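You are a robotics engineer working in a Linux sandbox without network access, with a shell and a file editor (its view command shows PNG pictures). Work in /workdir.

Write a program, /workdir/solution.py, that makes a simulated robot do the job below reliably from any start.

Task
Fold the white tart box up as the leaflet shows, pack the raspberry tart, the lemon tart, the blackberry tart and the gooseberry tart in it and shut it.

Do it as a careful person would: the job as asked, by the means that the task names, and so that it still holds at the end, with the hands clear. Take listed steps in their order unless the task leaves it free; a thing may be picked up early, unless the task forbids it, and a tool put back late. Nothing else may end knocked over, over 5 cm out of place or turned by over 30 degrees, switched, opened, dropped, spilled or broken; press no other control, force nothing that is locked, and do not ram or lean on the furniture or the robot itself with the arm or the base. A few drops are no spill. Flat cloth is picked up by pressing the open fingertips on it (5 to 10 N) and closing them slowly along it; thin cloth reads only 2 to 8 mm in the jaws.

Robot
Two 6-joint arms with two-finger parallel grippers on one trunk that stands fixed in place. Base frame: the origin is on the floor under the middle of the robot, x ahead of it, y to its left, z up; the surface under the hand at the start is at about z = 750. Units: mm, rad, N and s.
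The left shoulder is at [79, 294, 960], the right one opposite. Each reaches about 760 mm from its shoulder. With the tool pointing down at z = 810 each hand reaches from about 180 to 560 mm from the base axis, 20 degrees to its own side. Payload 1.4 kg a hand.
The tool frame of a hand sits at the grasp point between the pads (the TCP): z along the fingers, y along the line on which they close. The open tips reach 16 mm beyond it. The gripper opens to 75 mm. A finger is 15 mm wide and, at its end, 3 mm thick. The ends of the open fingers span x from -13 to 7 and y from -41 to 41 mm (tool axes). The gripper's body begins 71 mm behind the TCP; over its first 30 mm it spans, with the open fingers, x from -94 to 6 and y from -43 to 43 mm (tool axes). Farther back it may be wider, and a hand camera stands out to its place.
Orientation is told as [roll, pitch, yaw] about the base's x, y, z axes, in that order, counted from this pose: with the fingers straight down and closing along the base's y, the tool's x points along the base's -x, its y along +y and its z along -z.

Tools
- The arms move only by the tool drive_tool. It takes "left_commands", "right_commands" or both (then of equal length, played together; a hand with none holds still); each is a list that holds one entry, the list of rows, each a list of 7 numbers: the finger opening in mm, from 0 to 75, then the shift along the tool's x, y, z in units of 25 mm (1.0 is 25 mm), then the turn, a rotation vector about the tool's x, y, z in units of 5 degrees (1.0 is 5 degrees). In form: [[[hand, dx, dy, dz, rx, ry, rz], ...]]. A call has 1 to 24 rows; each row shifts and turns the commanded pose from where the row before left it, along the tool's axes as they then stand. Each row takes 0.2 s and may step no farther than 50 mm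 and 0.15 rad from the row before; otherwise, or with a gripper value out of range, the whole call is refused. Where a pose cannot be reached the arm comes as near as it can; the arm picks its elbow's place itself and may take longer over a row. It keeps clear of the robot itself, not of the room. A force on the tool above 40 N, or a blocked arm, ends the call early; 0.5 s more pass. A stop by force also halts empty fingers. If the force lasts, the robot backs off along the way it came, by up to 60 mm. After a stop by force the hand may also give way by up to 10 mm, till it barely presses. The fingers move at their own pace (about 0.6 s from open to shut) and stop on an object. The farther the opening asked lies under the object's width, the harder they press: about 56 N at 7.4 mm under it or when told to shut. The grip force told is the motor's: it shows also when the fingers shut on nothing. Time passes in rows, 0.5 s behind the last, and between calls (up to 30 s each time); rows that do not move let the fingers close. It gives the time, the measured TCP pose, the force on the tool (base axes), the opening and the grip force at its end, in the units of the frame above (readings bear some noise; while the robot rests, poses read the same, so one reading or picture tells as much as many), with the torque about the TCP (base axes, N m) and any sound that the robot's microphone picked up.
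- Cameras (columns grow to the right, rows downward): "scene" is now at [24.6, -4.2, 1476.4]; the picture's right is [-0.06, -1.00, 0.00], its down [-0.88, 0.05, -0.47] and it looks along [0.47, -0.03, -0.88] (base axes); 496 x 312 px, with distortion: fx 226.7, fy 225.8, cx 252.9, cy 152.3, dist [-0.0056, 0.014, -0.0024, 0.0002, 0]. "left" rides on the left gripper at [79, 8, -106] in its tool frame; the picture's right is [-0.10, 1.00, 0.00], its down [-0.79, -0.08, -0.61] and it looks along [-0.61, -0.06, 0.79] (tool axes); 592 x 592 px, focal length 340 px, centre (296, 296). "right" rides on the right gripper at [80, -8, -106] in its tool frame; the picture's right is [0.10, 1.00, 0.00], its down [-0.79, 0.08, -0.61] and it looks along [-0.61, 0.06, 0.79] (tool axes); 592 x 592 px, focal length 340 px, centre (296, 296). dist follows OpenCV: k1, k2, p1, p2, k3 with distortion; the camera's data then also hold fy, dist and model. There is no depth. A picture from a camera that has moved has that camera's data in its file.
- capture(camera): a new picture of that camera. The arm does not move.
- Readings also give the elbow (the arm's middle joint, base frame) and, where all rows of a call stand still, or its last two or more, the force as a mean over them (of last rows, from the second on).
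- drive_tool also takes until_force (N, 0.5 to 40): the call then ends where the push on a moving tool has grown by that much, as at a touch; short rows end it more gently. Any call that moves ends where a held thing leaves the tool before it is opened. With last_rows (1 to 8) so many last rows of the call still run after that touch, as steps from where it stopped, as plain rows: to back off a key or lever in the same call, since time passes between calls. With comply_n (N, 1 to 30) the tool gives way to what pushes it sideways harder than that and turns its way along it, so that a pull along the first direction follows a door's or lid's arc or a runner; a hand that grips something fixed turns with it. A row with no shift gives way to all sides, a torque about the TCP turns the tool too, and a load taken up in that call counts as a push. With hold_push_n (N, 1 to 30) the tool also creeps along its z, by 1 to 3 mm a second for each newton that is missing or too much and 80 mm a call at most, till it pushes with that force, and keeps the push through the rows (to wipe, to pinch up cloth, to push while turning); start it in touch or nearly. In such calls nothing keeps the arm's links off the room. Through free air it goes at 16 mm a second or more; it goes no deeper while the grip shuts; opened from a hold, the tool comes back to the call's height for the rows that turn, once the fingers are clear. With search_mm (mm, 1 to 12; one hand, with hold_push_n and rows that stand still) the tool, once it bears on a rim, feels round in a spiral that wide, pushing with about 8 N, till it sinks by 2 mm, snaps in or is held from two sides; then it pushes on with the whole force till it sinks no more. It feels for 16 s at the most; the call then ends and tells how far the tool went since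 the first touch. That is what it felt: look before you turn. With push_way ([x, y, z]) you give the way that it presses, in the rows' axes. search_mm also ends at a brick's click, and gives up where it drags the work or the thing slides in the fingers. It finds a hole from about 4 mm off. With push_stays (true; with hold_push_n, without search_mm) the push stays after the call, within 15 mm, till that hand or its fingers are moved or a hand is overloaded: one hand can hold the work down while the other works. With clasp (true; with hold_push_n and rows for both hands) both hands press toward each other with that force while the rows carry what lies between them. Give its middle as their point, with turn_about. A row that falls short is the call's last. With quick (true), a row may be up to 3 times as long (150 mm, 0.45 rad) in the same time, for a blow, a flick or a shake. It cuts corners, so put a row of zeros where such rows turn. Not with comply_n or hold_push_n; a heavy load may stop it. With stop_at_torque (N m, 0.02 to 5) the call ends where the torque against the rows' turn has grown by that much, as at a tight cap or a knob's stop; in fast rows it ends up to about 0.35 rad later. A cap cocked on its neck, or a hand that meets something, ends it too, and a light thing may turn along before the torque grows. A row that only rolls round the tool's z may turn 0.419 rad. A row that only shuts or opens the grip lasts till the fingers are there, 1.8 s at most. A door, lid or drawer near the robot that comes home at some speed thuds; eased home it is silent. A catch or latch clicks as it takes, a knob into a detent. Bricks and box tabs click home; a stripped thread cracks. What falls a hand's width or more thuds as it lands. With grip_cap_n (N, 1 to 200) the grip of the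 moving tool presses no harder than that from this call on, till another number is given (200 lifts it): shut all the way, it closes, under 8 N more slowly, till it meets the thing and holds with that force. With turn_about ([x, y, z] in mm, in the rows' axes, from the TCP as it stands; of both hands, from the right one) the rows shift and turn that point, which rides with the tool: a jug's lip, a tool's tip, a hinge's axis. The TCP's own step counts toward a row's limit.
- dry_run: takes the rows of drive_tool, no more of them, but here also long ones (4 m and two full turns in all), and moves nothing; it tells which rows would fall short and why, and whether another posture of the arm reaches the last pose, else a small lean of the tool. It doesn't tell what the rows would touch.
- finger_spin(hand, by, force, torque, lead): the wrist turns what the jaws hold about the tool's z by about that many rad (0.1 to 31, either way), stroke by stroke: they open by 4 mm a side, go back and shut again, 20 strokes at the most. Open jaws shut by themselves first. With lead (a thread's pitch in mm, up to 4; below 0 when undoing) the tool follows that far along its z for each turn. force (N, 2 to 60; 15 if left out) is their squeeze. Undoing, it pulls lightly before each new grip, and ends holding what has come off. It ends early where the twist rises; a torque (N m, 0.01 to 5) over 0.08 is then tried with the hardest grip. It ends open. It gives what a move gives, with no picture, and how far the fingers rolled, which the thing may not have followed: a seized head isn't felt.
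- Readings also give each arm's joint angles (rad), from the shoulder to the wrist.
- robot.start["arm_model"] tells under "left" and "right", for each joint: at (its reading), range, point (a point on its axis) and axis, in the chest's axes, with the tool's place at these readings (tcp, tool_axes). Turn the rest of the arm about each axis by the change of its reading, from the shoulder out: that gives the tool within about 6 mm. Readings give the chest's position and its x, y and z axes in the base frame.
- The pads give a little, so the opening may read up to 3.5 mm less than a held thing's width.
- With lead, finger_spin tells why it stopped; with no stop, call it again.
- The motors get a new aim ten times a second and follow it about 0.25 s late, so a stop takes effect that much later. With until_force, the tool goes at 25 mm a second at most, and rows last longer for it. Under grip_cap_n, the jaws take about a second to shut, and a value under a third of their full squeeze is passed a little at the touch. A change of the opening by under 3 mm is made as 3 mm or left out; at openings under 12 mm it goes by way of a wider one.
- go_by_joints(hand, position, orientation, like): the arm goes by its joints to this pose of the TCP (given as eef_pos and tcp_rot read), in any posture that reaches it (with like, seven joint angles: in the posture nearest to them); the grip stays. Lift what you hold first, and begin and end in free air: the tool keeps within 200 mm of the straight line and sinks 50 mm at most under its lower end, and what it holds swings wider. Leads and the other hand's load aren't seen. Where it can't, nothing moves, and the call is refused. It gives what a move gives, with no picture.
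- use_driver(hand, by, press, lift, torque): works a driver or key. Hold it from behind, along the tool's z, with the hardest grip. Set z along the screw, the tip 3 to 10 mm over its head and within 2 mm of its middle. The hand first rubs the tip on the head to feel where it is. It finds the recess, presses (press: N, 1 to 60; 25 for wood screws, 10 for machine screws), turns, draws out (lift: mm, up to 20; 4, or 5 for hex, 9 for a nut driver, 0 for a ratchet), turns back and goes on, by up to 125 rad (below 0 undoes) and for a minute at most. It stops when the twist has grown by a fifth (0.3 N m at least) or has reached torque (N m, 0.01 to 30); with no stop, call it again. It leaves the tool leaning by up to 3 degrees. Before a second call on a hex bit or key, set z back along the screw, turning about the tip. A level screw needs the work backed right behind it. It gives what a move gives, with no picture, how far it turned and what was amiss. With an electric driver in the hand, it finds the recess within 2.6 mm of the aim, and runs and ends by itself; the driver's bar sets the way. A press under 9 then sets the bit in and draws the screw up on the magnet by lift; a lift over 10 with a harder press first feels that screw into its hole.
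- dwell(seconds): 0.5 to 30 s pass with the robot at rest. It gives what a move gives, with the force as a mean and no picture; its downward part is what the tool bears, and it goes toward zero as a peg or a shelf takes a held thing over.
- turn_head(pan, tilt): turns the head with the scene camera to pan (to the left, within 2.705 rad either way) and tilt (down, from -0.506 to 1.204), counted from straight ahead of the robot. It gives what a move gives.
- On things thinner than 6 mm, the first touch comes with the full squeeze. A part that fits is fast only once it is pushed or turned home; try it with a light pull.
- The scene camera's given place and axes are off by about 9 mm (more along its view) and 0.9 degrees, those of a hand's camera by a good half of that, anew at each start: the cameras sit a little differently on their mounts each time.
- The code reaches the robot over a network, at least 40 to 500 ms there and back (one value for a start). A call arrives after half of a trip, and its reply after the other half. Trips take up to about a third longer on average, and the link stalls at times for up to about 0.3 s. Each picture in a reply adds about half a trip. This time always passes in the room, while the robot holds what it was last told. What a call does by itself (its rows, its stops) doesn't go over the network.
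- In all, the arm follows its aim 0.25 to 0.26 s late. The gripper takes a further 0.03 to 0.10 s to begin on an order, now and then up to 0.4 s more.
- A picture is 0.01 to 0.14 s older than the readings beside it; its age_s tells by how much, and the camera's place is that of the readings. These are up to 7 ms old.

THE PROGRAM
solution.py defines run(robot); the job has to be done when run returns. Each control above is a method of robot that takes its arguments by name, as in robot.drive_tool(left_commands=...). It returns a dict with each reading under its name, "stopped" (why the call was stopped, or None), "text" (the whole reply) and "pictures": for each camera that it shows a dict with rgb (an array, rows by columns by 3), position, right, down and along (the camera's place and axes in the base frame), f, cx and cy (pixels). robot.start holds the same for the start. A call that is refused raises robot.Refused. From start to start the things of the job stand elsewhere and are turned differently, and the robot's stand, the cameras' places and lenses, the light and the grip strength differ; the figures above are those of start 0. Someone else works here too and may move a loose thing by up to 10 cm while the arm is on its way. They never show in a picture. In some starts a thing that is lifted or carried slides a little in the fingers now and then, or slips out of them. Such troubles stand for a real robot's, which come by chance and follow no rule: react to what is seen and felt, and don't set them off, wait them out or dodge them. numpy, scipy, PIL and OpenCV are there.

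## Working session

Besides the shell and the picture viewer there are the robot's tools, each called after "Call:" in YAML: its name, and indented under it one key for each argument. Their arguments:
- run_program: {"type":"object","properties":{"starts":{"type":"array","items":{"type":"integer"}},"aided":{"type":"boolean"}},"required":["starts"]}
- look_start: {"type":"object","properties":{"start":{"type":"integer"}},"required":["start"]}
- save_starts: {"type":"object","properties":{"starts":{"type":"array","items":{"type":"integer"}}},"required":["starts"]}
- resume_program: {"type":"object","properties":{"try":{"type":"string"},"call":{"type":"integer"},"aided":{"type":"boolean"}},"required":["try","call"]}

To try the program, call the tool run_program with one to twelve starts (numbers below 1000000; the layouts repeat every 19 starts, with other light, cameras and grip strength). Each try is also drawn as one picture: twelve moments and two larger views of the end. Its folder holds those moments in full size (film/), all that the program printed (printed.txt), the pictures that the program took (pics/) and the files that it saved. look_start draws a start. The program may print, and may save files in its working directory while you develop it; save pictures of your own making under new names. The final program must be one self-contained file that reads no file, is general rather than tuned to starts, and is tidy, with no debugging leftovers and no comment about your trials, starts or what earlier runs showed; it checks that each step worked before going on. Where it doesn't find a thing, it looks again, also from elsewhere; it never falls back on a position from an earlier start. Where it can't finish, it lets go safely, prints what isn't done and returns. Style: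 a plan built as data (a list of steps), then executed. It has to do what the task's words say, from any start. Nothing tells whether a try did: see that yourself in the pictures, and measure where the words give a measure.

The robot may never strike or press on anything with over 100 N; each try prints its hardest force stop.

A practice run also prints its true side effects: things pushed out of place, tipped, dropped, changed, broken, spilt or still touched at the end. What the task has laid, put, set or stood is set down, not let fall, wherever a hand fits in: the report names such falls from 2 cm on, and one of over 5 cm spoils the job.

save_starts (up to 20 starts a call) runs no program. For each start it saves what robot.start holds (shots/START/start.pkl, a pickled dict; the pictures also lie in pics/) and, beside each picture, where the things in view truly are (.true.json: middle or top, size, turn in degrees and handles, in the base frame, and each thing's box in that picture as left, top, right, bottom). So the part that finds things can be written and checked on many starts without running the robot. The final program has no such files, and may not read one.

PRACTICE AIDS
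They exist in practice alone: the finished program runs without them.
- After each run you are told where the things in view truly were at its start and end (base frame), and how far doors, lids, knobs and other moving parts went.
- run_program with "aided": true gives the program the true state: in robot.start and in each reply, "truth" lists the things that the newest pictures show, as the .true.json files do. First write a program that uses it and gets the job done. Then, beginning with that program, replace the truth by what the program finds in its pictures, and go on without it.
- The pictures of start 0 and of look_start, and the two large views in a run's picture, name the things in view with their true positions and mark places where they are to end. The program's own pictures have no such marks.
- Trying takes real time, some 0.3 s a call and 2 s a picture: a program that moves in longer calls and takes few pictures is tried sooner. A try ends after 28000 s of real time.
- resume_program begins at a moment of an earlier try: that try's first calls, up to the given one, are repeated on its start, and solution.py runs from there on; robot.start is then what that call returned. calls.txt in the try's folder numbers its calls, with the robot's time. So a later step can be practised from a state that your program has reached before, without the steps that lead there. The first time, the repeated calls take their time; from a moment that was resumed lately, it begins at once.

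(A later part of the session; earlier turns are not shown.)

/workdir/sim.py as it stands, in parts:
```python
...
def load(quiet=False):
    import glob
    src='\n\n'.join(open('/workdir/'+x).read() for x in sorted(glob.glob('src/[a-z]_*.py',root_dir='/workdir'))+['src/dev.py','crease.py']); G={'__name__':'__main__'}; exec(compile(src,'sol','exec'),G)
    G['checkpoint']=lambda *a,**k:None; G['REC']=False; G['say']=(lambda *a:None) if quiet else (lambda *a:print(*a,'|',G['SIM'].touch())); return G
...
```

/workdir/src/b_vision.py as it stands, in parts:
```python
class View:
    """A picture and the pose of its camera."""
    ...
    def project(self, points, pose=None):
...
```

```bash
cd /workdir; sed -n '60,69p;74,89p;105,146p;189,217p;271,296p;358,360p;370,397p' crease.py; for r in 051 052 067 068 070 071; do echo "== $r"; sed -n '/^def run(robot)/,$p' runs/${r}_start14/solution.py | grep -v "^RESUME" | cut -c1-240 | sed -n '3,16p'; done
```

```text
def best(rig,h,c,top):
    o=[]
    for f in (0,1):
        v=variant(c,f); o.append((margin(rig,h,[v.pose(18,-3,75,0)]+[face(v,a,0) for a in range(70,top+1,10)]+[face(v,top,0)])[0],f,v))
    say(c.key,'margins',[round(x[0]) for x in o]); return max(o,key=lambda x:x[0])[2]
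def carry(rig,h,x,y,th):
    g=rig.goals[h].but(push=(0,0,0)); new=Frame(x,y,np.radians(th)); P=[]
    for s in np.linspace(0,1,6)[1:]:
        f=Frame(*(rig.box.values+(new.values-rig.box.values)*s)); P.append(Pose(rig.box.local(f.world(g.tip)),rig.box.rotation.T@f.rotation@g.rotation,g.width))
    rig.go(h,*P,speed=12,spin=3,rest=1); rig.set_box(new)
def ease(rig,h,c,r,a=50):
    rig.go(h,face(c,90,50,r).but(shift=c.u*(r+4)*np.cos(np.radians(a))-EZ*r*(1-np.sin(np.radians(a)))*.5),speed=6,rest=1)
def truth_shape(rig): return Shape({MINE[k]:v for k,v in angles(rig.reply).items()})
def sight(rig,h,free=(),reach=25,swing=8):
    if not hasattr(rig,'shape'): rig.shape=truth_shape(rig)
    if not hasattr(rig.robot,'r') or not hasattr(rig.robot.r,'finger_spin') or 'pictures' not in rig.robot.start:
        if 'truth' in rig.reply: from_truth(rig); rig.shape=truth_shape(rig)
        return
    v=rig.look(h); f=fit_box(v,rig.box,rig.shape,reach,swing,free); tip=rig.box.world(rig.where(h).tip)
    keep(rig,h,v)
    seen=f.pose[0]+f.pose[1]@v.rotation.T@(tip-v.position); T=v.rotation@f.pose[1].T; yaw=np.arctan2(T[1,0]-T[0,1],T[0,0]+T[1,1])
    o=tip-turn([0,0,yaw])@seen; b=tbox(rig.robot.last); A=angles(rig.robot.last); INV={v:k for k,v in MINE.items()}
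    tb=Frame(b['centre'][0],b['centre'][1],np.radians(b['yaw']-180))
    say(f"  sight {f.share:.2f} {f.count:.0f} tip{seen.round(1).tolist()} vs truth{(seen-tb.local(tip)).round(1).tolist()} yaw{(np.degrees(yaw)-b['yaw']+360)%360-180:.1f} tilt{np.degrees(rotvec(T.T@turn([0,0,yaw])))[:2].round(1).tolist()}",*[f"{INV[k]}={f.shape.angles[k]:.0f}/{A.get(INV[k],-99):.0f}" for k in free])
    if f.share>.55: rig.set_box(Frame(o[0],o[1],yaw)); rig.shape=f.shape
    return f
def bite(rig,h,c,al,z=4,top=86):
    D=c.L*np.sin(np.radians(al))-z
    span=lambda a: D/np.tan(np.radians(a))+3/np.sin(np.radians(a))
    def at(a,w,out=0,jaws=0):
        a=np.radians(a); return Pose(c.p+c.u*(c.L*np.cos(a)+1.5*np.sin(a)+out-w/2)+EZ*(c.L*np.sin(a)-3-D),c.R,jaws)
    rig.go(h,at(al,75,10,75),speed=5,rest=1)
    w=span(al); rig.go(h,at(al,w+6,3,w+6),speed=4,rest=2,grip_cap_n=200)
    rig.go(h,at(al,w),at(al,w),*[at(a,span(a)) for a in np.arange(al,top+.1,2 if al<30 else 4)],speed=99)
    return c.L-D
def pinR(b,l,ro): return about(EZ,b)@about(EY,l)@about(EZ,ro)@DOWN
def ear(rig,h,sx,sy,top=140):
    k=('F' if sx>0 else 'N')+('Fe' if sy>0 else 'Be')
    m,P=max(((margin(rig,h,P)[0],P) for P in (ear_path(sx,sy,f,top) for f in (0,1))),key=lambda x:x[0]); say('ear margin',round(m))
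    p=P[0].but(width=50,shift=EX*sx*9)
    travel(rig,h,p.but(shift=EZ*45)); sight(rig,h,reach=12,swing=4); rig.go(h,p,speed=9); rig.go(h,p.but(width=12),P[0],speed=3,rest=3,grip_cap_n=200)
    rig.go(h,*P,spin=6); hold(rig,h,7)
    n=int(top*.6/10+.5); rig.go(h,*P[:n-1:-1],P[n].but(width=8),P[n].but(width=14),P[n].but(width=30),P[n].but(width=30,shift=EZ*40),spin=7,speed=15); setang(rig,**{k:80})
def lpin(rig,x,b,l=48,N=8):
    if rig.goals['left'].push.any(): unpin(rig,'left',40)
    pin(rig,'left',[x,176,4.5],pinR(b,l,270),N)
def ears(rig):
    lpin(rig,0,120); ear(rig,'right',1,1); ear(rig,'right',1,-1); ear(rig,'right',-1,-1); lpin(rig,60,85); ear(rig,'right',-1,1)
    unpin(rig,'left'); park(rig,'left')
def park(rig,h): reach_to(rig,h,Pose(rig.box.local([230,400 if h=='left' else -400,930]),rig.box.rotation.T@attitude(0),75))
def move_box(rig,x,y,th,h='right',sx=-1):
    k='near side' if sx<0 else 'far side'; c=pick_grip(rig,h,sx,90,[(x,y,th)]); a=rig.shape.angles[k]
    p=face(c,90,50,26).but(shift=c.u*30*np.cos(np.radians(a)))
    travel(rig,h,p.but(shift=EZ*55)); sight(rig,h,reach=15,swing=5); rig.go(h,p,speed=10)
    rig.go(h,p.but(width=14),face(c,86,0,26),rest=3,grip_cap_n=200); carry(rig,h,x,y,th)
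    rig.go(h,face(c,a,0,26),face(c,a,14,26),face(c,a,40,26),face(c,a,40,26),face(c,90,40,80),speed=15); sight(rig,h,reach=15,swing=5)
def tilt_poses(sx,sy,flip,lean,y,top,z=24,a=96,N=5):
    c=CR['NS' if sx<0 else 'FS']; wall=about(c.axis,a-90)
    p=Pose(c.p-1.5*EZ+wall@EZ*(z-1.5)+EY*y*sy,wall@about(EX,lean*sy)@attitude(90+180*flip),0); H=np.array([0,91.6*sy,1.5])
    return [Pose(H+about(EX,-t*sy)@(p.tip-H),about(EX,-t*sy)@p.rotation,0,-EZ*N*min(1,.4+t/25)) for t in np.linspace(0,top,int(top/5)+1)]
def tilt(rig,h,sx,sy,lean,y,top,N=6):
    k='near side' if sx<0 else 'far side'; a=rig.shape.angles[k]; c=CR['NS' if sx<0 else 'FS']
    f=[f for f in (0,1) if tilt_poses(sx,sy,f,lean,y,top)[0].rotation[2,0]<0][0]
    P=tilt_poses(sx,sy,f,lean,y,top,N=N); p=tilt_poses(sx,sy,f,lean,y,0,a=90)[0].but(push=(0,0,0),shift=c.u*30*np.cos(np.radians(a)))
    travel(rig,h,p.but(width=50,shift=EZ*60),120); sight(rig,h,reach=15,swing=5); rig.go(h,p.but(width=50),speed=10)
    rig.go(h,p.but(width=14),p,rest=3,grip_cap_n=200); rig.go(h,P[0],spin=3)
    rig.go(h,*P[:len(P)//2],spin=4,speed=10); rig.go(h,*P[len(P)//2:],spin=4,speed=10); hold(rig,h,8); rig.go(h,*P[::-1],spin=5,speed=15)
    rig.go(h,p,p.but(width=14),p.but(width=40),p.but(width=40),p.but(width=40,shift=EZ*80),speed=15)
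def side_crease(sx,flip,lam=0,along=0): return Crease('NS' if sx<0 else 'FS',[86.5*sx,along],[sx,0],49.1,flip,lam)
def floor_gap(p):
    b=hand_balls(p.width+3); b=b[b[:,2]<-10]; return (((b[:,:3]-TIP)@p.rotation.T+p.tip)[:,2]-b[:,3]).min()-3
def pick_grip(rig,h,sx,top,places=()):
    o=[]; box=rig.box
    for f in (0,1):
        for lam in (0,20,40):
            for al in (-45,0,45):
                c=side_crease(sx,f,lam,al)
                if floor_gap(face(c,top,0,28))<2: continue
                m=margin(rig,h,[face(c,90,50,28).but(shift=EZ*60),face(c,90,50,28)])[0]
                for i,pl in enumerate(places or [None]):
                    if pl: rig.box=Frame(pl[0],pl[1],np.radians(pl[2]))
                    m=min(m,margin(rig,h,[face(c,a,0,28) for a in ((90,120,top) if i==0 else (90,))])[0]); rig.box=box
                o.append((min(m,35)-lam/10-abs(al)/20,m,f,lam,al,c))
    o=max(o,key=lambda x:x[0]); say('grip',sx,round(o[1]),o[2:5]); return o[-1]
def grip_wall(rig,h,c,r=28):
    a=rig.shape.angles[MINE[c.key]]; p=face(c,90,56,r).but(shift=c.u*(r+10)*np.cos(np.radians(a)))
    travel(rig,h,p.but(shift=EZ*55),110); sight(rig,h,reach=30,swing=8); rig.go(h,p,speed=10)
    rig.go(h,p.but(width=20),face(c,90,0,r),rest=3,grip_cap_n=200,speed=6)
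def free_wall(rig,h,c,a,r=28):
    rig.go(h,face(c,a,0,r),spin=6); rig.go(h,face(c,a,14,r),face(c,a,40,r),face(c,a,40,r),face(c,90,40,85).but(shift=c.u*40*np.cos(np.radians(a))),speed=15)
def over(rig,h,sx,top=150,places=()):
    c=pick_grip(rig,h,sx,top,places); grip_wall(rig,h,c)
    if places: carry(rig,h,*places[0])
    rig.go(h,*[face(c,a,0,28,press=4) for a in np.arange(90,top+.1,4)],speed=99); hold(rig,h,8)
    rig.go(h,*[face(c,a,0,28,press=2) for a in np.linspace(top,88,10)],speed=99)
    if len(places)>1: carry(rig,h,*places[1])
    free_wall(rig,h,c,88); measure(rig,h,c.key,c.key[0]+'Fe',c.key[0]+'Be')
def measure(rig,h,*keys):
    A=angles(rig.reply); setang(rig,**{k:A.get(k,0) for k in keys}); sight(rig,h,reach=30,swing=8); return A.get(keys[0],0)
def nick(rig,h,c,a0,t=-2.2,N=14,S=13,d0=20):
    s=0
    if a0>4: t=-.5; s=c.L*np.sin(np.radians(a0))+.5
    top=32+1.6*a0
    rig.go(h,c.pose(d0,t,75,6),speed=6,rest=2); sight(rig,h,reach=12,swing=3)
    rig.go(h,c.pose(d0,t,75,5),rest=1); rig.settle(h,1.5,2,(1,1,0))
    rig.go(h,c.pose(d0,t,75),c.pose(d0,t,75,0,N),speed=3,rest=1)
    rig.go(h,*[c.pose(d0+(w-75)/4*(s==0),t,w,0,N) for w in (72,69)],speed=99,grip_cap_n=200)
    rig.go(h,*[c.pose(d0+(w-75)/4*(s==0),t,w,0,N,0) for w in np.linspace(68,60,9)],speed=99,rest=2,grip_cap_n=S)
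    w1=rig.reply[h+'_width']; d=w1-c.L*np.cos(np.radians(a0)); p=t
    if d>5:
        rig.go(h,*[c.pose(d,p,w1,0,N,0) for p in np.arange(t,3,.6)],*[c.pose(d,*geom(c,d,a,s),0,N,0) for a in np.arange(a0+6,top+.1,2)],speed=99,rest=10+10*(s>0))
        p,w=geom(c,d,top,s)
    d=max(d,5)
    rig.go(h,c.pose(d,p,75,0,N),speed=99,rest=1,grip_cap_n=200); rig.go(h,c.pose(d,p,75,0,0),c.pose(d,p,75,8,0),c.pose(d,0,75,8,0),c.pose(d0,0,75,30,0),spin=5)
def raise_side(rig,h,sx,place=None):
    c=best(rig,h,CR['NS' if sx<0 else 'FS'],120); a=rig.shape.angles[MINE[c.key]] if hasattr(rig,'shape') else 0
    travel(rig,h,c.pose(20,0,75,30)); sight(rig,h)
    for k in range(6):
        if a>21: break
        nick(rig,h,c,a); a=measure(rig,h,c.key)
    r=bite(rig,h,c,a,top=88)
    if place: carry(rig,h,*place)
    hold(rig,h,4); ease(rig,h,c,r,50); rig.go(h,rig.goals[h].but(shift=EZ*40)); measure(rig,h,c.key)
def hem_point(g,wt,iw,r,off):
    h2=np.array([0,91.6,1.5])+48.9*dirv(g)+6.8*dirv(g+wt); T=g+wt+iw
    return h2+r*dirv(T)+off*dirv(T-90)
def insist(rig,h,p,**k):
    for _ in range(3):
        if rig.go(h,p,**k) or 'left the tool' not in rig.reply['stopped']: return
def hem_pose(c,x,g,wt,iw,r,psi,w,push):
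    U=hem_point(g,wt,iw,r,3.5 if w==0 else 2)+EX*x
    return Pose(U+dirv(-psi)*w/2,about(EX,-psi)@c.R,w,push)
def soften_path(g0,lean,x=0):
    c=Crease('',[0,0],[0,1],1,False,lean); P=[]
    for g,wt,iw,r,F,psi in ((g0-10,0,0,22,0,50),(g0+8,1,1,24,1,50),(68,3,3,28,2,50),(90,6,5,30,2,50),(90,32,10,30,2,45),(88,58,12,28,2,40)):
        P.append(hem_pose(c,x,g,wt,iw,r,psi,0,dirv(g+wt+iw+90)*F))
    for g,wt,iw,F in ((80,80,10,4),(65,95,7,5),(50,106,4,6),(38,114,2,6)):
        P.append(hem_pose(c,x,g,wt,iw,26,35,0,[0,.5,-F]))
    return P
def rpin(rig,others,N=12):
    o=[]; Q=[]; q=None
    for p in others: q=first_joints(rig,'left',p) if q is None else rig.joints_for('left',p,q); Q.append(q)
    for yaw in range(0,360,45):
        for l in (0,15,30):
            p=Pose([0,-45,3],about(EX,l)@attitude(yaw),0); m,q=margin(rig,'right',[p.but(shift=EZ*90),p])
            if q is None: continue
            g=min(gap_between(rig.arms['right'].balls(q,0),rig.arms['left'].balls(k,P.width))-28 for k,P in zip(Q,others))
            o.append((min(m,g,30)-abs(l)/5,round(m),round(g),yaw,l,p))
    o=max(o,key=lambda x:x[0]); say('rpin',o[1:-1]); p=o[-1]; travel(rig,'right',p.but(shift=EZ*70)); pin(rig,'right',p.tip,p.rotation,N,0)
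def close_path(lean,x=0,r=32,z=20):
    c=Crease('',[0,0],[0,1],1,False,lean); P=[]
    for g,wt,iw,F,psi,w in ((38,58,2,0,35,30),(60,70,3,1,35,40),(78,80,5,2,30,55),(86,90,10,4,25,60),(88,90,30,5,20,60),(90,90,55,5,10,50),(90,90,75,5,0,36),(90,90,90,5,-3,26)):
        P.append(hem_pose(c,x,g,wt,iw,r,psi,w,dirv(g+wt+iw+90)*F-EZ*F*.3*(iw>40)))
    return P
== 051
    from_truth(rig)
    raise_side(rig,h,1,(385,-230,-10)); over(rig,h,1,150)
    raise_side(rig,h,-1); over(rig,h,-1,150,[(360,-215,-20),(390,-260,0)])

== 052
    global LEAN
    from_truth(rig); rig.shape=Shape({'near side':85,'far side':88,'near front ear':-13,'near back ear':-13,'far front ear':-16,'far back ear':-16})
    ears(rig); measure(rig,h,'NFe','FFe','NBe','FBe'); move_box(rig,390,-275,5); tilt(rig,h,-1,1,40,20,78); measure(rig,h,'FW')

== 067
    h='left'; from_truth(rig); P=soften_path(35,22); rpin(rig,P+over_path(35,22))
    travel(rig,'left',P[0].but(shift=[0,35,60]),120); rig.look(h); from_truth(rig)
    rig.go('left',P[0].but(shift=[0,30,12]),P[0],speed=8)
    for p in P[1:]: insist(rig,h,p,speed=4,grip_cap_n=200)
    hold(rig,h,7); g=P[-1].but(push=(0,0,0))
    rig.go(h,g,g.but(shift=[0,15,25]),g.but(shift=[0,45,40]),speed=6); sight(rig,'left')

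== 068
    h='left'; from_truth(rig); P=close_path(22)
    rig.go(h,P[0].but(shift=[0,10,25]),P[0],speed=8)
    for p in P[1:]: insist(rig,h,p,speed=4,grip_cap_n=200)
    g=P[-1].but(push=(0,0,0)); hold(rig,h,2)
    m=g.but(tip=[0,88,18],width=12); insist(rig,h,m,speed=2); insist(rig,h,m.but(width=0),rest=4); hold(rig,h,2)
    rig.go(h,m.but(width=16),rest=2); rig.go(h,m.but(width=60),rest=2); rig.go(h,rig.goals[h].but(shift=EZ*80),speed=12); sight(rig,'left')

== 070
    h='left'; m=rig.goals[h]
    for S in (25,15,10,7,5):
        rig.go(h,m,rest=5,grip_cap_n=S)
    rig.go(h,m.but(width=16),rest=2,grip_cap_n=200); rig.go(h,m.but(width=60),rest=2); rig.go(h,rig.goals[h].but(shift=EZ*80),speed=12); sight(rig,'left')

== 071
    rig.shape=truth_shape(rig); setang(rig,NFe=90,FFe=90,NBe=82,FBe=82,NS=90,FS=90,FW=90,WT=80,IW=100)
    g=rig.goals['left']; rig.go('left',g.but(shift=EZ*50)); park(rig,'left')
    unpin(rig,h,80)
    g=tip_box(rig,h,-1,90,[(x,y,t) for x in (360,380,400,420) for y in (-100,-130,-160,-190) for t in range(-40,11,5)])
    leave(rig,h,g)
    park(rig,h); rig.look('scene')
```

```bash
cd /workdir
ls shots | tr '\n' ' '; ls shots/0 shots/0/pics 2>/dev/null | head -20; python3 - <<'E'
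import cv2,glob,numpy as np
fs=[sorted(glob.glob(f'runs/{r}_start14/pics/*_scene.png'))[k] for r,k in (('071',-1),('080',-1),('081',-1),('078',-8))]
rows=[]
for f in fs:
    im=cv2.imread(f)[40:230,150:440]; x=cv2.GaussianBlur(im.astype(np.float32),(0,0),.6)
    c=np.log((x[...,0]+10)/(x[...,2]+10)); g=np.clip((c+.8)/.8*255,0,255).astype(np.uint8)
    rows.append(np.hstack([im,cv2.cvtColor(g,cv2.COLOR_GRAY2BGR)]))
o=np.vstack([np.hstack(rows[:2]),np.hstack(rows[2:])]); cv2.imwrite('v/a.png',cv2.resize(o,None,fx=1.5,fy=1.5,interpolation=cv2.INTER_CUBIC))
E
```

```text
0 1 10 11 12 13 14 15 16 17 18 2 3 4 5 6 7 8 9 shots/0:
pics
start.pkl

shots/0/pics:
000_left.json
000_left.png
000_left.true.json
000_right.json
000_right.png
000_right.true.json
000_scene.json
000_scene.png
000_scene.true.json
```

View /workdir/v/a.png

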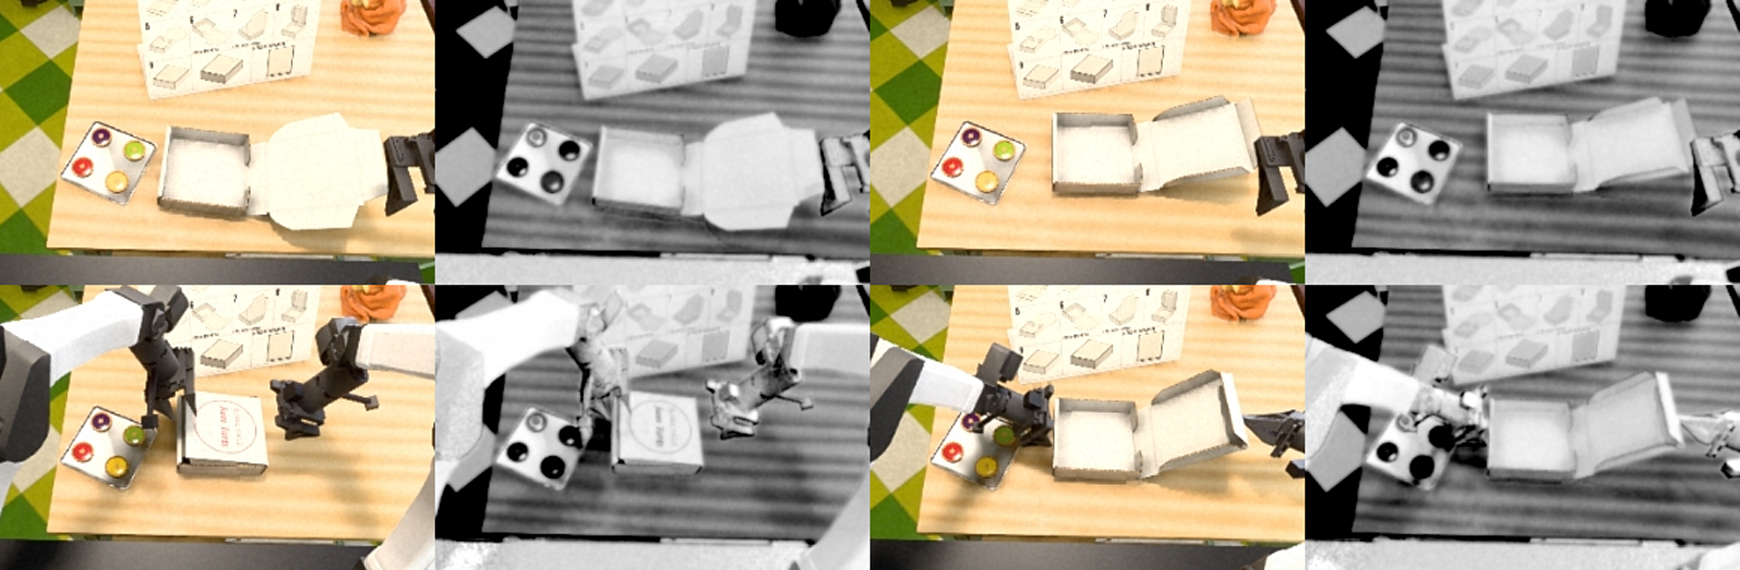

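```bash
cd /workdir; python3 - <<'E'
import cv2,glob,numpy as np
rows=[]
for s in (8,15,6,7):
    a=cv2.imread(f'shots/{s}/pics/000_scene.png')[20:250,110:440]; b=cv2.resize(cv2.imread(f'shots/{s}/pics/000_right.png')[:380],(358,230),interpolation=cv2.INTER_AREA)
    im=np.hstack([a,b]); x=cv2.GaussianBlur(im.astype(np.float32),(0,0),.6)
    c=np.log((x[...,0]+10)/(x[...,2]+10)); g=np.clip((c+.8)/.9*255,0,255).astype(np.uint8)
    rows.append(np.hstack([im,cv2.cvtColor(g,cv2.COLOR_GRAY2BGR)]))
cv2.imwrite('v/a.png',np.vstack(rows))
E
```

```text
(no output)
```

View /workdir/v/a.png

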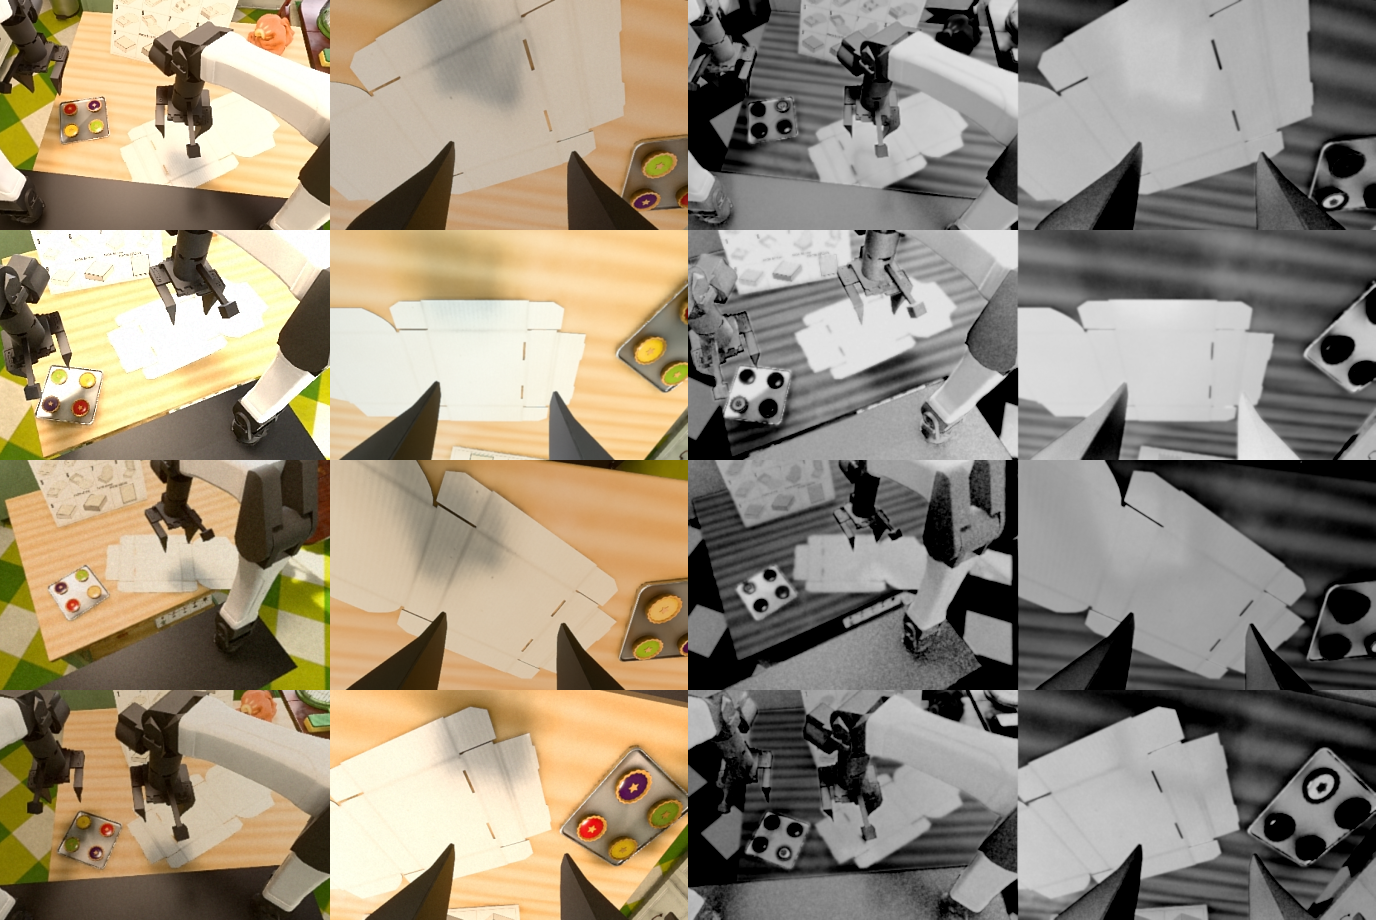

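```bash
cd /workdir; grep -n "BULK=" crease.py | cut -c1-250; python3 - <<'E'
import pickle,json,cv2,numpy as np,glob
exec(open('src/a_base.py').read()); exec(open('src/b_abox.py').read()); exec(open('src/b_vision.py').read())
print(json.load(open('shots/0/pics/000_scene.true.json'))[:2] if isinstance(json.load(open('shots/0/pics/000_scene.true.json')),list) else list(json.load(open('shots/0/pics/000_scene.true.json')).keys()))
tiles=[]
for s in range(19):
    st=pickle.load(open(f'shots/{s}/start.pkl','rb')); row=[]
    print(s,st['head pan, tilt'],end=' ')
    for cam in ('scene','left'):
        T=json.load(open(f'shots/{s}/pics/000_{cam}.true.json')); T=T if isinstance(T,list) else T['things']
        v=View(st['pictures'][cam]); t=[x for x in json.load(open(f'shots/{s}/pics/000_scene.true.json')) if 'sheet' in x['name']]
        c=np.array(t[0]['centre']) if t else np.array([400,200,755])
        g=np.stack(np.meshgrid(np.arange(110,-110,-2.),np.arange(110,-110,-2.),indexing='ij'),-1); P=np.dstack([g+c[:2],np.full(g.shape[:2],771)])
        px=v.project(P).astype(np.float32); row.append(cv2.remap(v.rgb[...,::-1],px[...,0],px[...,1],cv2.INTER_LINEAR))
    tiles.append(np.vstack(row))
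tiles.append(tiles[0]*0)
cv2.imwrite('v/a.png',np.vstack([np.hstack(tiles[:10]),np.hstack(tiles[10:])]))
E
```

```text
454:BULK=np.array([(79,0,-112,21),(-78,-28,-80,17),(-78,28,-80,17),(-10,-28,-80,17),(-10,28,-80,17),(-44,0,-112,31),(-44,0,-166,42),(1,0,12,4)],float)
['time_s', 'things']
0 [-0.059, 1.077] Traceback (most recent call last):
  File "<stdin>", line 10, in <module>
TypeError: string indices must be integers, not 'str'
```

View /workdir/v/a.png

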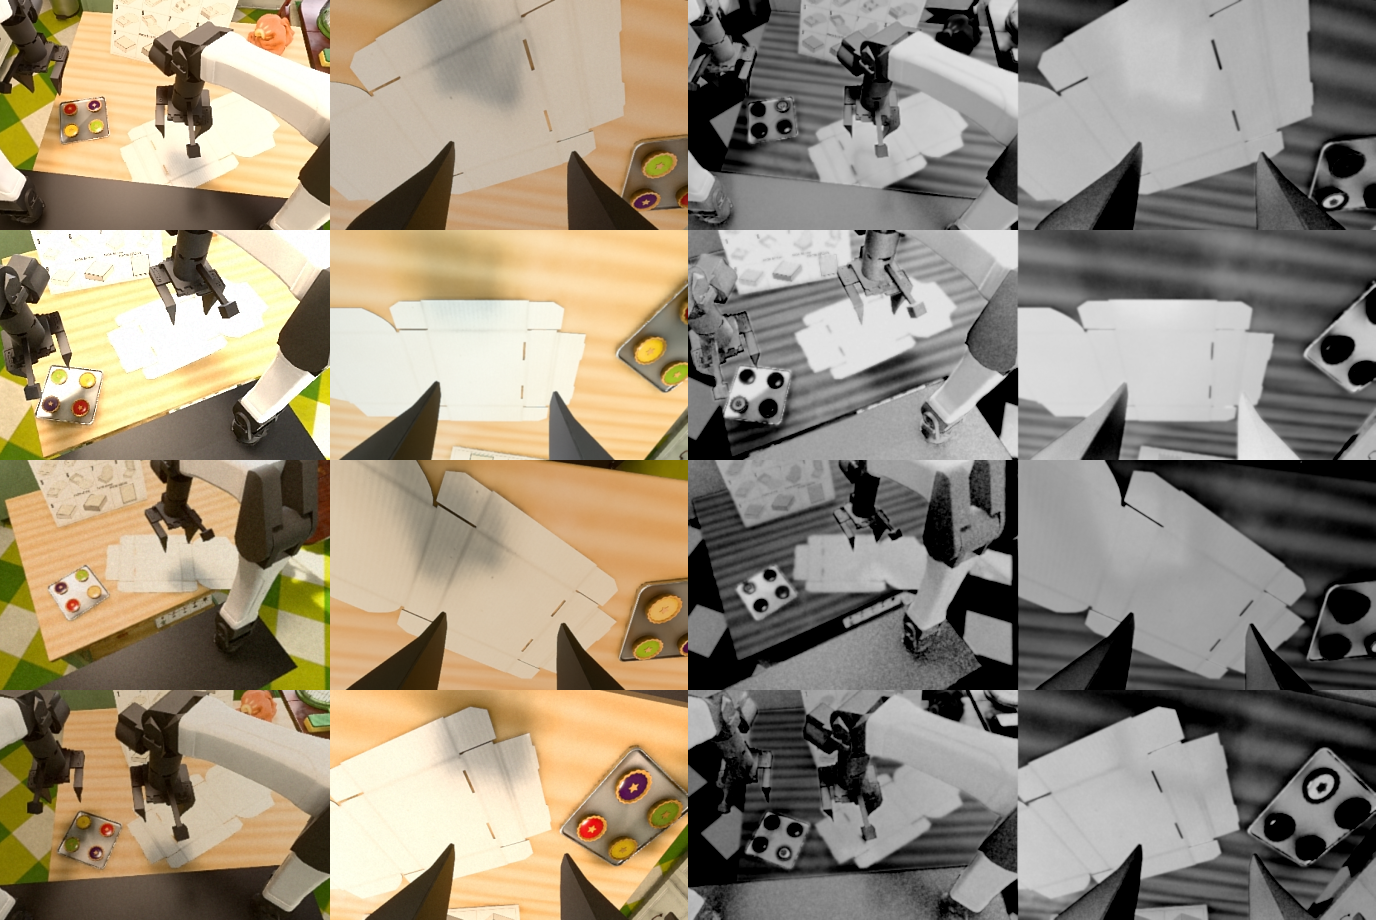

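```bash
cd /workdir; cat > tartpics.py <<'E'
import pickle,json,cv2,numpy as np,glob
exec(open('src/a_base.py').read()); exec(open('src/b_abox.py').read()); exec(open('src/b_vision.py').read())
tiles=[]
for s in range(19):
    st=pickle.load(open(f'shots/{s}/start.pkl','rb')); row=[]
    T=sum([json.load(open(f'shots/{s}/pics/000_{cam}.true.json'))['things'] for cam in ('scene','left','right')],[])
    t=[x for x in T if 'sheet' in x['name']]; c=np.array(t[0]['centre']) if t else np.array([400,200,755])
    print(s,st['head pan, tilt'],[(x['centre'],x['size'],x['yaw']) for x in T if 'leaflet' in x['name']][:1])
    for cam in ('scene','left'):
        v=View(st['pictures'][cam])
        g=np.stack(np.meshgrid(np.arange(110,-110,-2.),np.arange(110,-110,-2.),indexing='ij'),-1); P=np.dstack([g+c[:2],np.full(g.shape[:2],771)])
        px=v.project(P).astype(np.float32); row.append(cv2.remap(np.ascontiguousarray(v.rgb[...,::-1]),px[...,0],px[...,1],cv2.INTER_LINEAR))
    tiles.append(np.vstack(row))
tiles.append(tiles[0]*0)
cv2.imwrite('v/a.png',np.vstack([np.hstack(tiles[:10]),np.hstack(tiles[10:])]))
E
python3 tartpics.py
```

```text
0 [-0.059, 1.077] []
1 [-0.473, 1.031] []
2 [0.19, 1.042] []
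3 [0.171, 1.047] []
4 [-0.188, 1.201] []
5 [0.031, 1.031] []
6 [-0.44, 1.101] []
7 [-0.077, 1.138] []
8 [0.119, 1.122] []
9 [0.023, 1.044] []
10 [0.154, 1.08] []
11 [-0.206, 1.025] []
12 [0.056, 1.091] []
13 [0.147, 1.068] []
14 [0.007, 1.121] []
15 [-0.361, 1.098] []
16 [-0.557, 1.201] []
17 [0.272, 1.054] []
18 [-0.316, 1.173] [([613.0, -284.0, 883.0], [420.0, 193.0, 265.0], -87.0)]
```

View /workdir/v/a.png

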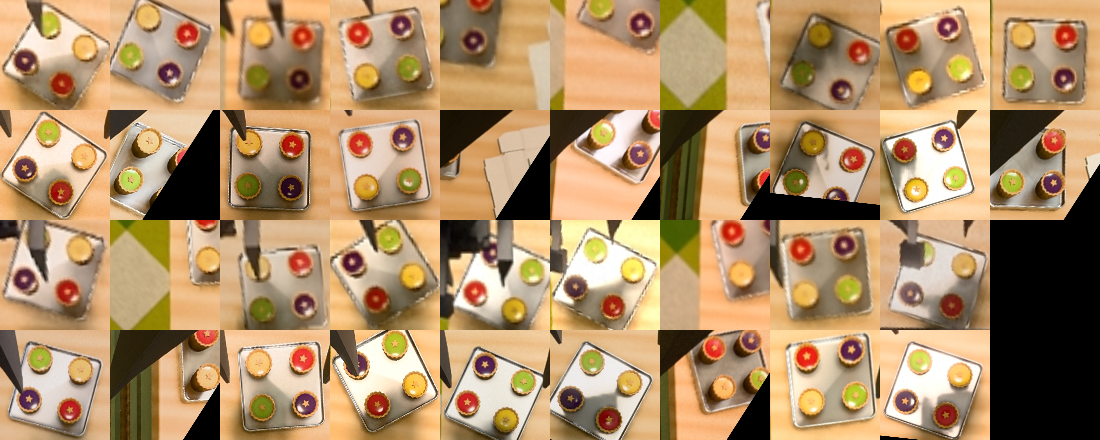

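```bash
cd /workdir; python3 - <<'E'
import json,pickle
for s in range(19):
    T=sum([json.load(open(f'shots/{s}/pics/000_{cam}.true.json'))['things'] for cam in ('scene','left','right')],[])
    d={x['name']:x for x in T}
    print(s,sorted((k[:5],tuple(int(a) for a in v['size'])) for k,v in d.items() if 'box' not in k), [tuple(int(a) for a in v['size']) for k,v in d.items() if k=='white tart box'])
print(pickle.load(open('shots/1/start.pkl','rb')).keys())
E
```

```text
0 [('black', (53, 53, 19)), ('goose', (53, 53, 19)), ('lemon', (53, 53, 19)), ('raspb', (53, 53, 19)), ('small', (170, 170, 10))] [(173, 183, 3)]
1 [('black', (53, 53, 19)), ('goose', (53, 53, 19)), ('lemon', (53, 53, 19)), ('raspb', (53, 53, 19)), ('small', (170, 170, 10))] [(173, 183, 3)]
2 [('black', (53, 53, 19)), ('goose', (53, 53, 19)), ('lemon', (53, 53, 19)), ('raspb', (53, 53, 19)), ('small', (170, 170, 10))] [(173, 183, 3)]
3 [('black', (53, 53, 19)), ('goose', (53, 53, 19)), ('lemon', (53, 53, 19)), ('raspb', (53, 53, 19)), ('small', (170, 170, 10))] [(173, 183, 3)]
4 [('black', (53, 53, 19)), ('goose', (53, 53, 19)), ('lemon', (53, 53, 19)), ('raspb', (53, 53, 19))] [(173, 183, 3)]
5 [('black', (53, 53, 19)), ('goose', (53, 53, 19)), ('lemon', (53, 53, 19)), ('raspb', (53, 53, 19))] [(173, 183, 3)]
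6 [('black', (53, 53, 19)), ('goose', (53, 53, 19)), ('lemon', (53, 53, 19)), ('raspb', (53, 53, 19))] [(173, 183, 3)]
7 [('black', (53, 53, 19)), ('goose', (53, 53, 19)), ('lemon', (53, 53, 19)), ('raspb', (53, 53, 19)), ('small', (170, 170, 10))] [(173, 183, 3)]
8 [('black', (53, 53, 19)), ('goose', (53, 53, 19)), ('lemon', (53, 53, 19)), ('raspb', (53, 53, 19)), ('small', (170, 170, 10))] [(173, 183, 3)]
9 [('black', (53, 53, 19)), ('goose', (53, 53, 19)), ('lemon', (53, 53, 19)), ('raspb', (53, 53, 19)), ('small', (170, 170, 10))] [(173, 183, 3)]
10 [('black', (53, 53, 19)), ('goose', (53, 53, 19)), ('lemon', (53, 53, 19)), ('raspb', (53, 53, 19)), ('small', (170, 170, 10))] [(173, 183, 3)]
11 [('black', (53, 53, 19)), ('goose', (53, 53, 19)), ('lemon', (53, 53, 19)), ('raspb', (53, 53, 19))] [(173, 183, 3)]
12 [('black', (53, 53, 19)), ('goose', (53, 53, 19)), ('lemon', (53, 53, 19)), ('raspb', (53, 53, 19)), ('small', (170, 170, 10))] [(173, 183, 3)]
13 [('black', (53, 53, 19)), ('goose', (53, 53, 19)), ('lemon', (53, 53, 19)), ('raspb', (53, 53, 19)), ('small', (170, 170, 10))] [(173, 183, 3)]
14 [('black', (53, 53, 19)), ('goose', (53, 53, 19)), ('lemon', (53, 53, 19)), ('raspb', (53, 53, 19)), ('small', (170, 170, 10))] [(173, 183, 3)]
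15 [('black', (53, 53, 19)), ('goose', (53, 53, 19)), ('lemon', (53, 53, 19)), ('raspb', (53, 53, 19)), ('small', (170, 170, 10))] [(173, 183, 3)]
16 [('black', (53, 53, 19)), ('goose', (53, 53, 19)), ('lemon', (53, 53, 19)), ('raspb', (53, 53, 19))] [(173, 183, 3)]
17 [('black', (53, 53, 19)), ('goose', (53, 53, 19)), ('lemon', (53, 53, 19)), ('raspb', (53, 53, 19)), ('small', (170, 170, 10))] [(173, 183, 3)]
18 [('black', (53, 53, 19)), ('goose', (53, 53, 19)), ('lemon', (53, 53, 19)), ('raspb', (53, 53, 19)), ('small', (170, 170, 10))] [(173, 183, 3)]
dict_keys(['stopped', 'text', 't', 'left_eef_pos', 'left_tcp_rot', 'left_contact_force', 'left_ft_torque', 'left_width', 'left_gripper_force', 'left_joint angles', 'left_elbow', 'right_eef_pos', 'right_tcp_rot', 'right_contact_force', 'right_ft_torque', 'right_width', 'right_gripper_force', 'right_joint angles', 'right_elbow', 'chest position', 'chest axes', 'head pan, tilt', 'pictures', 'arm_model'])
```

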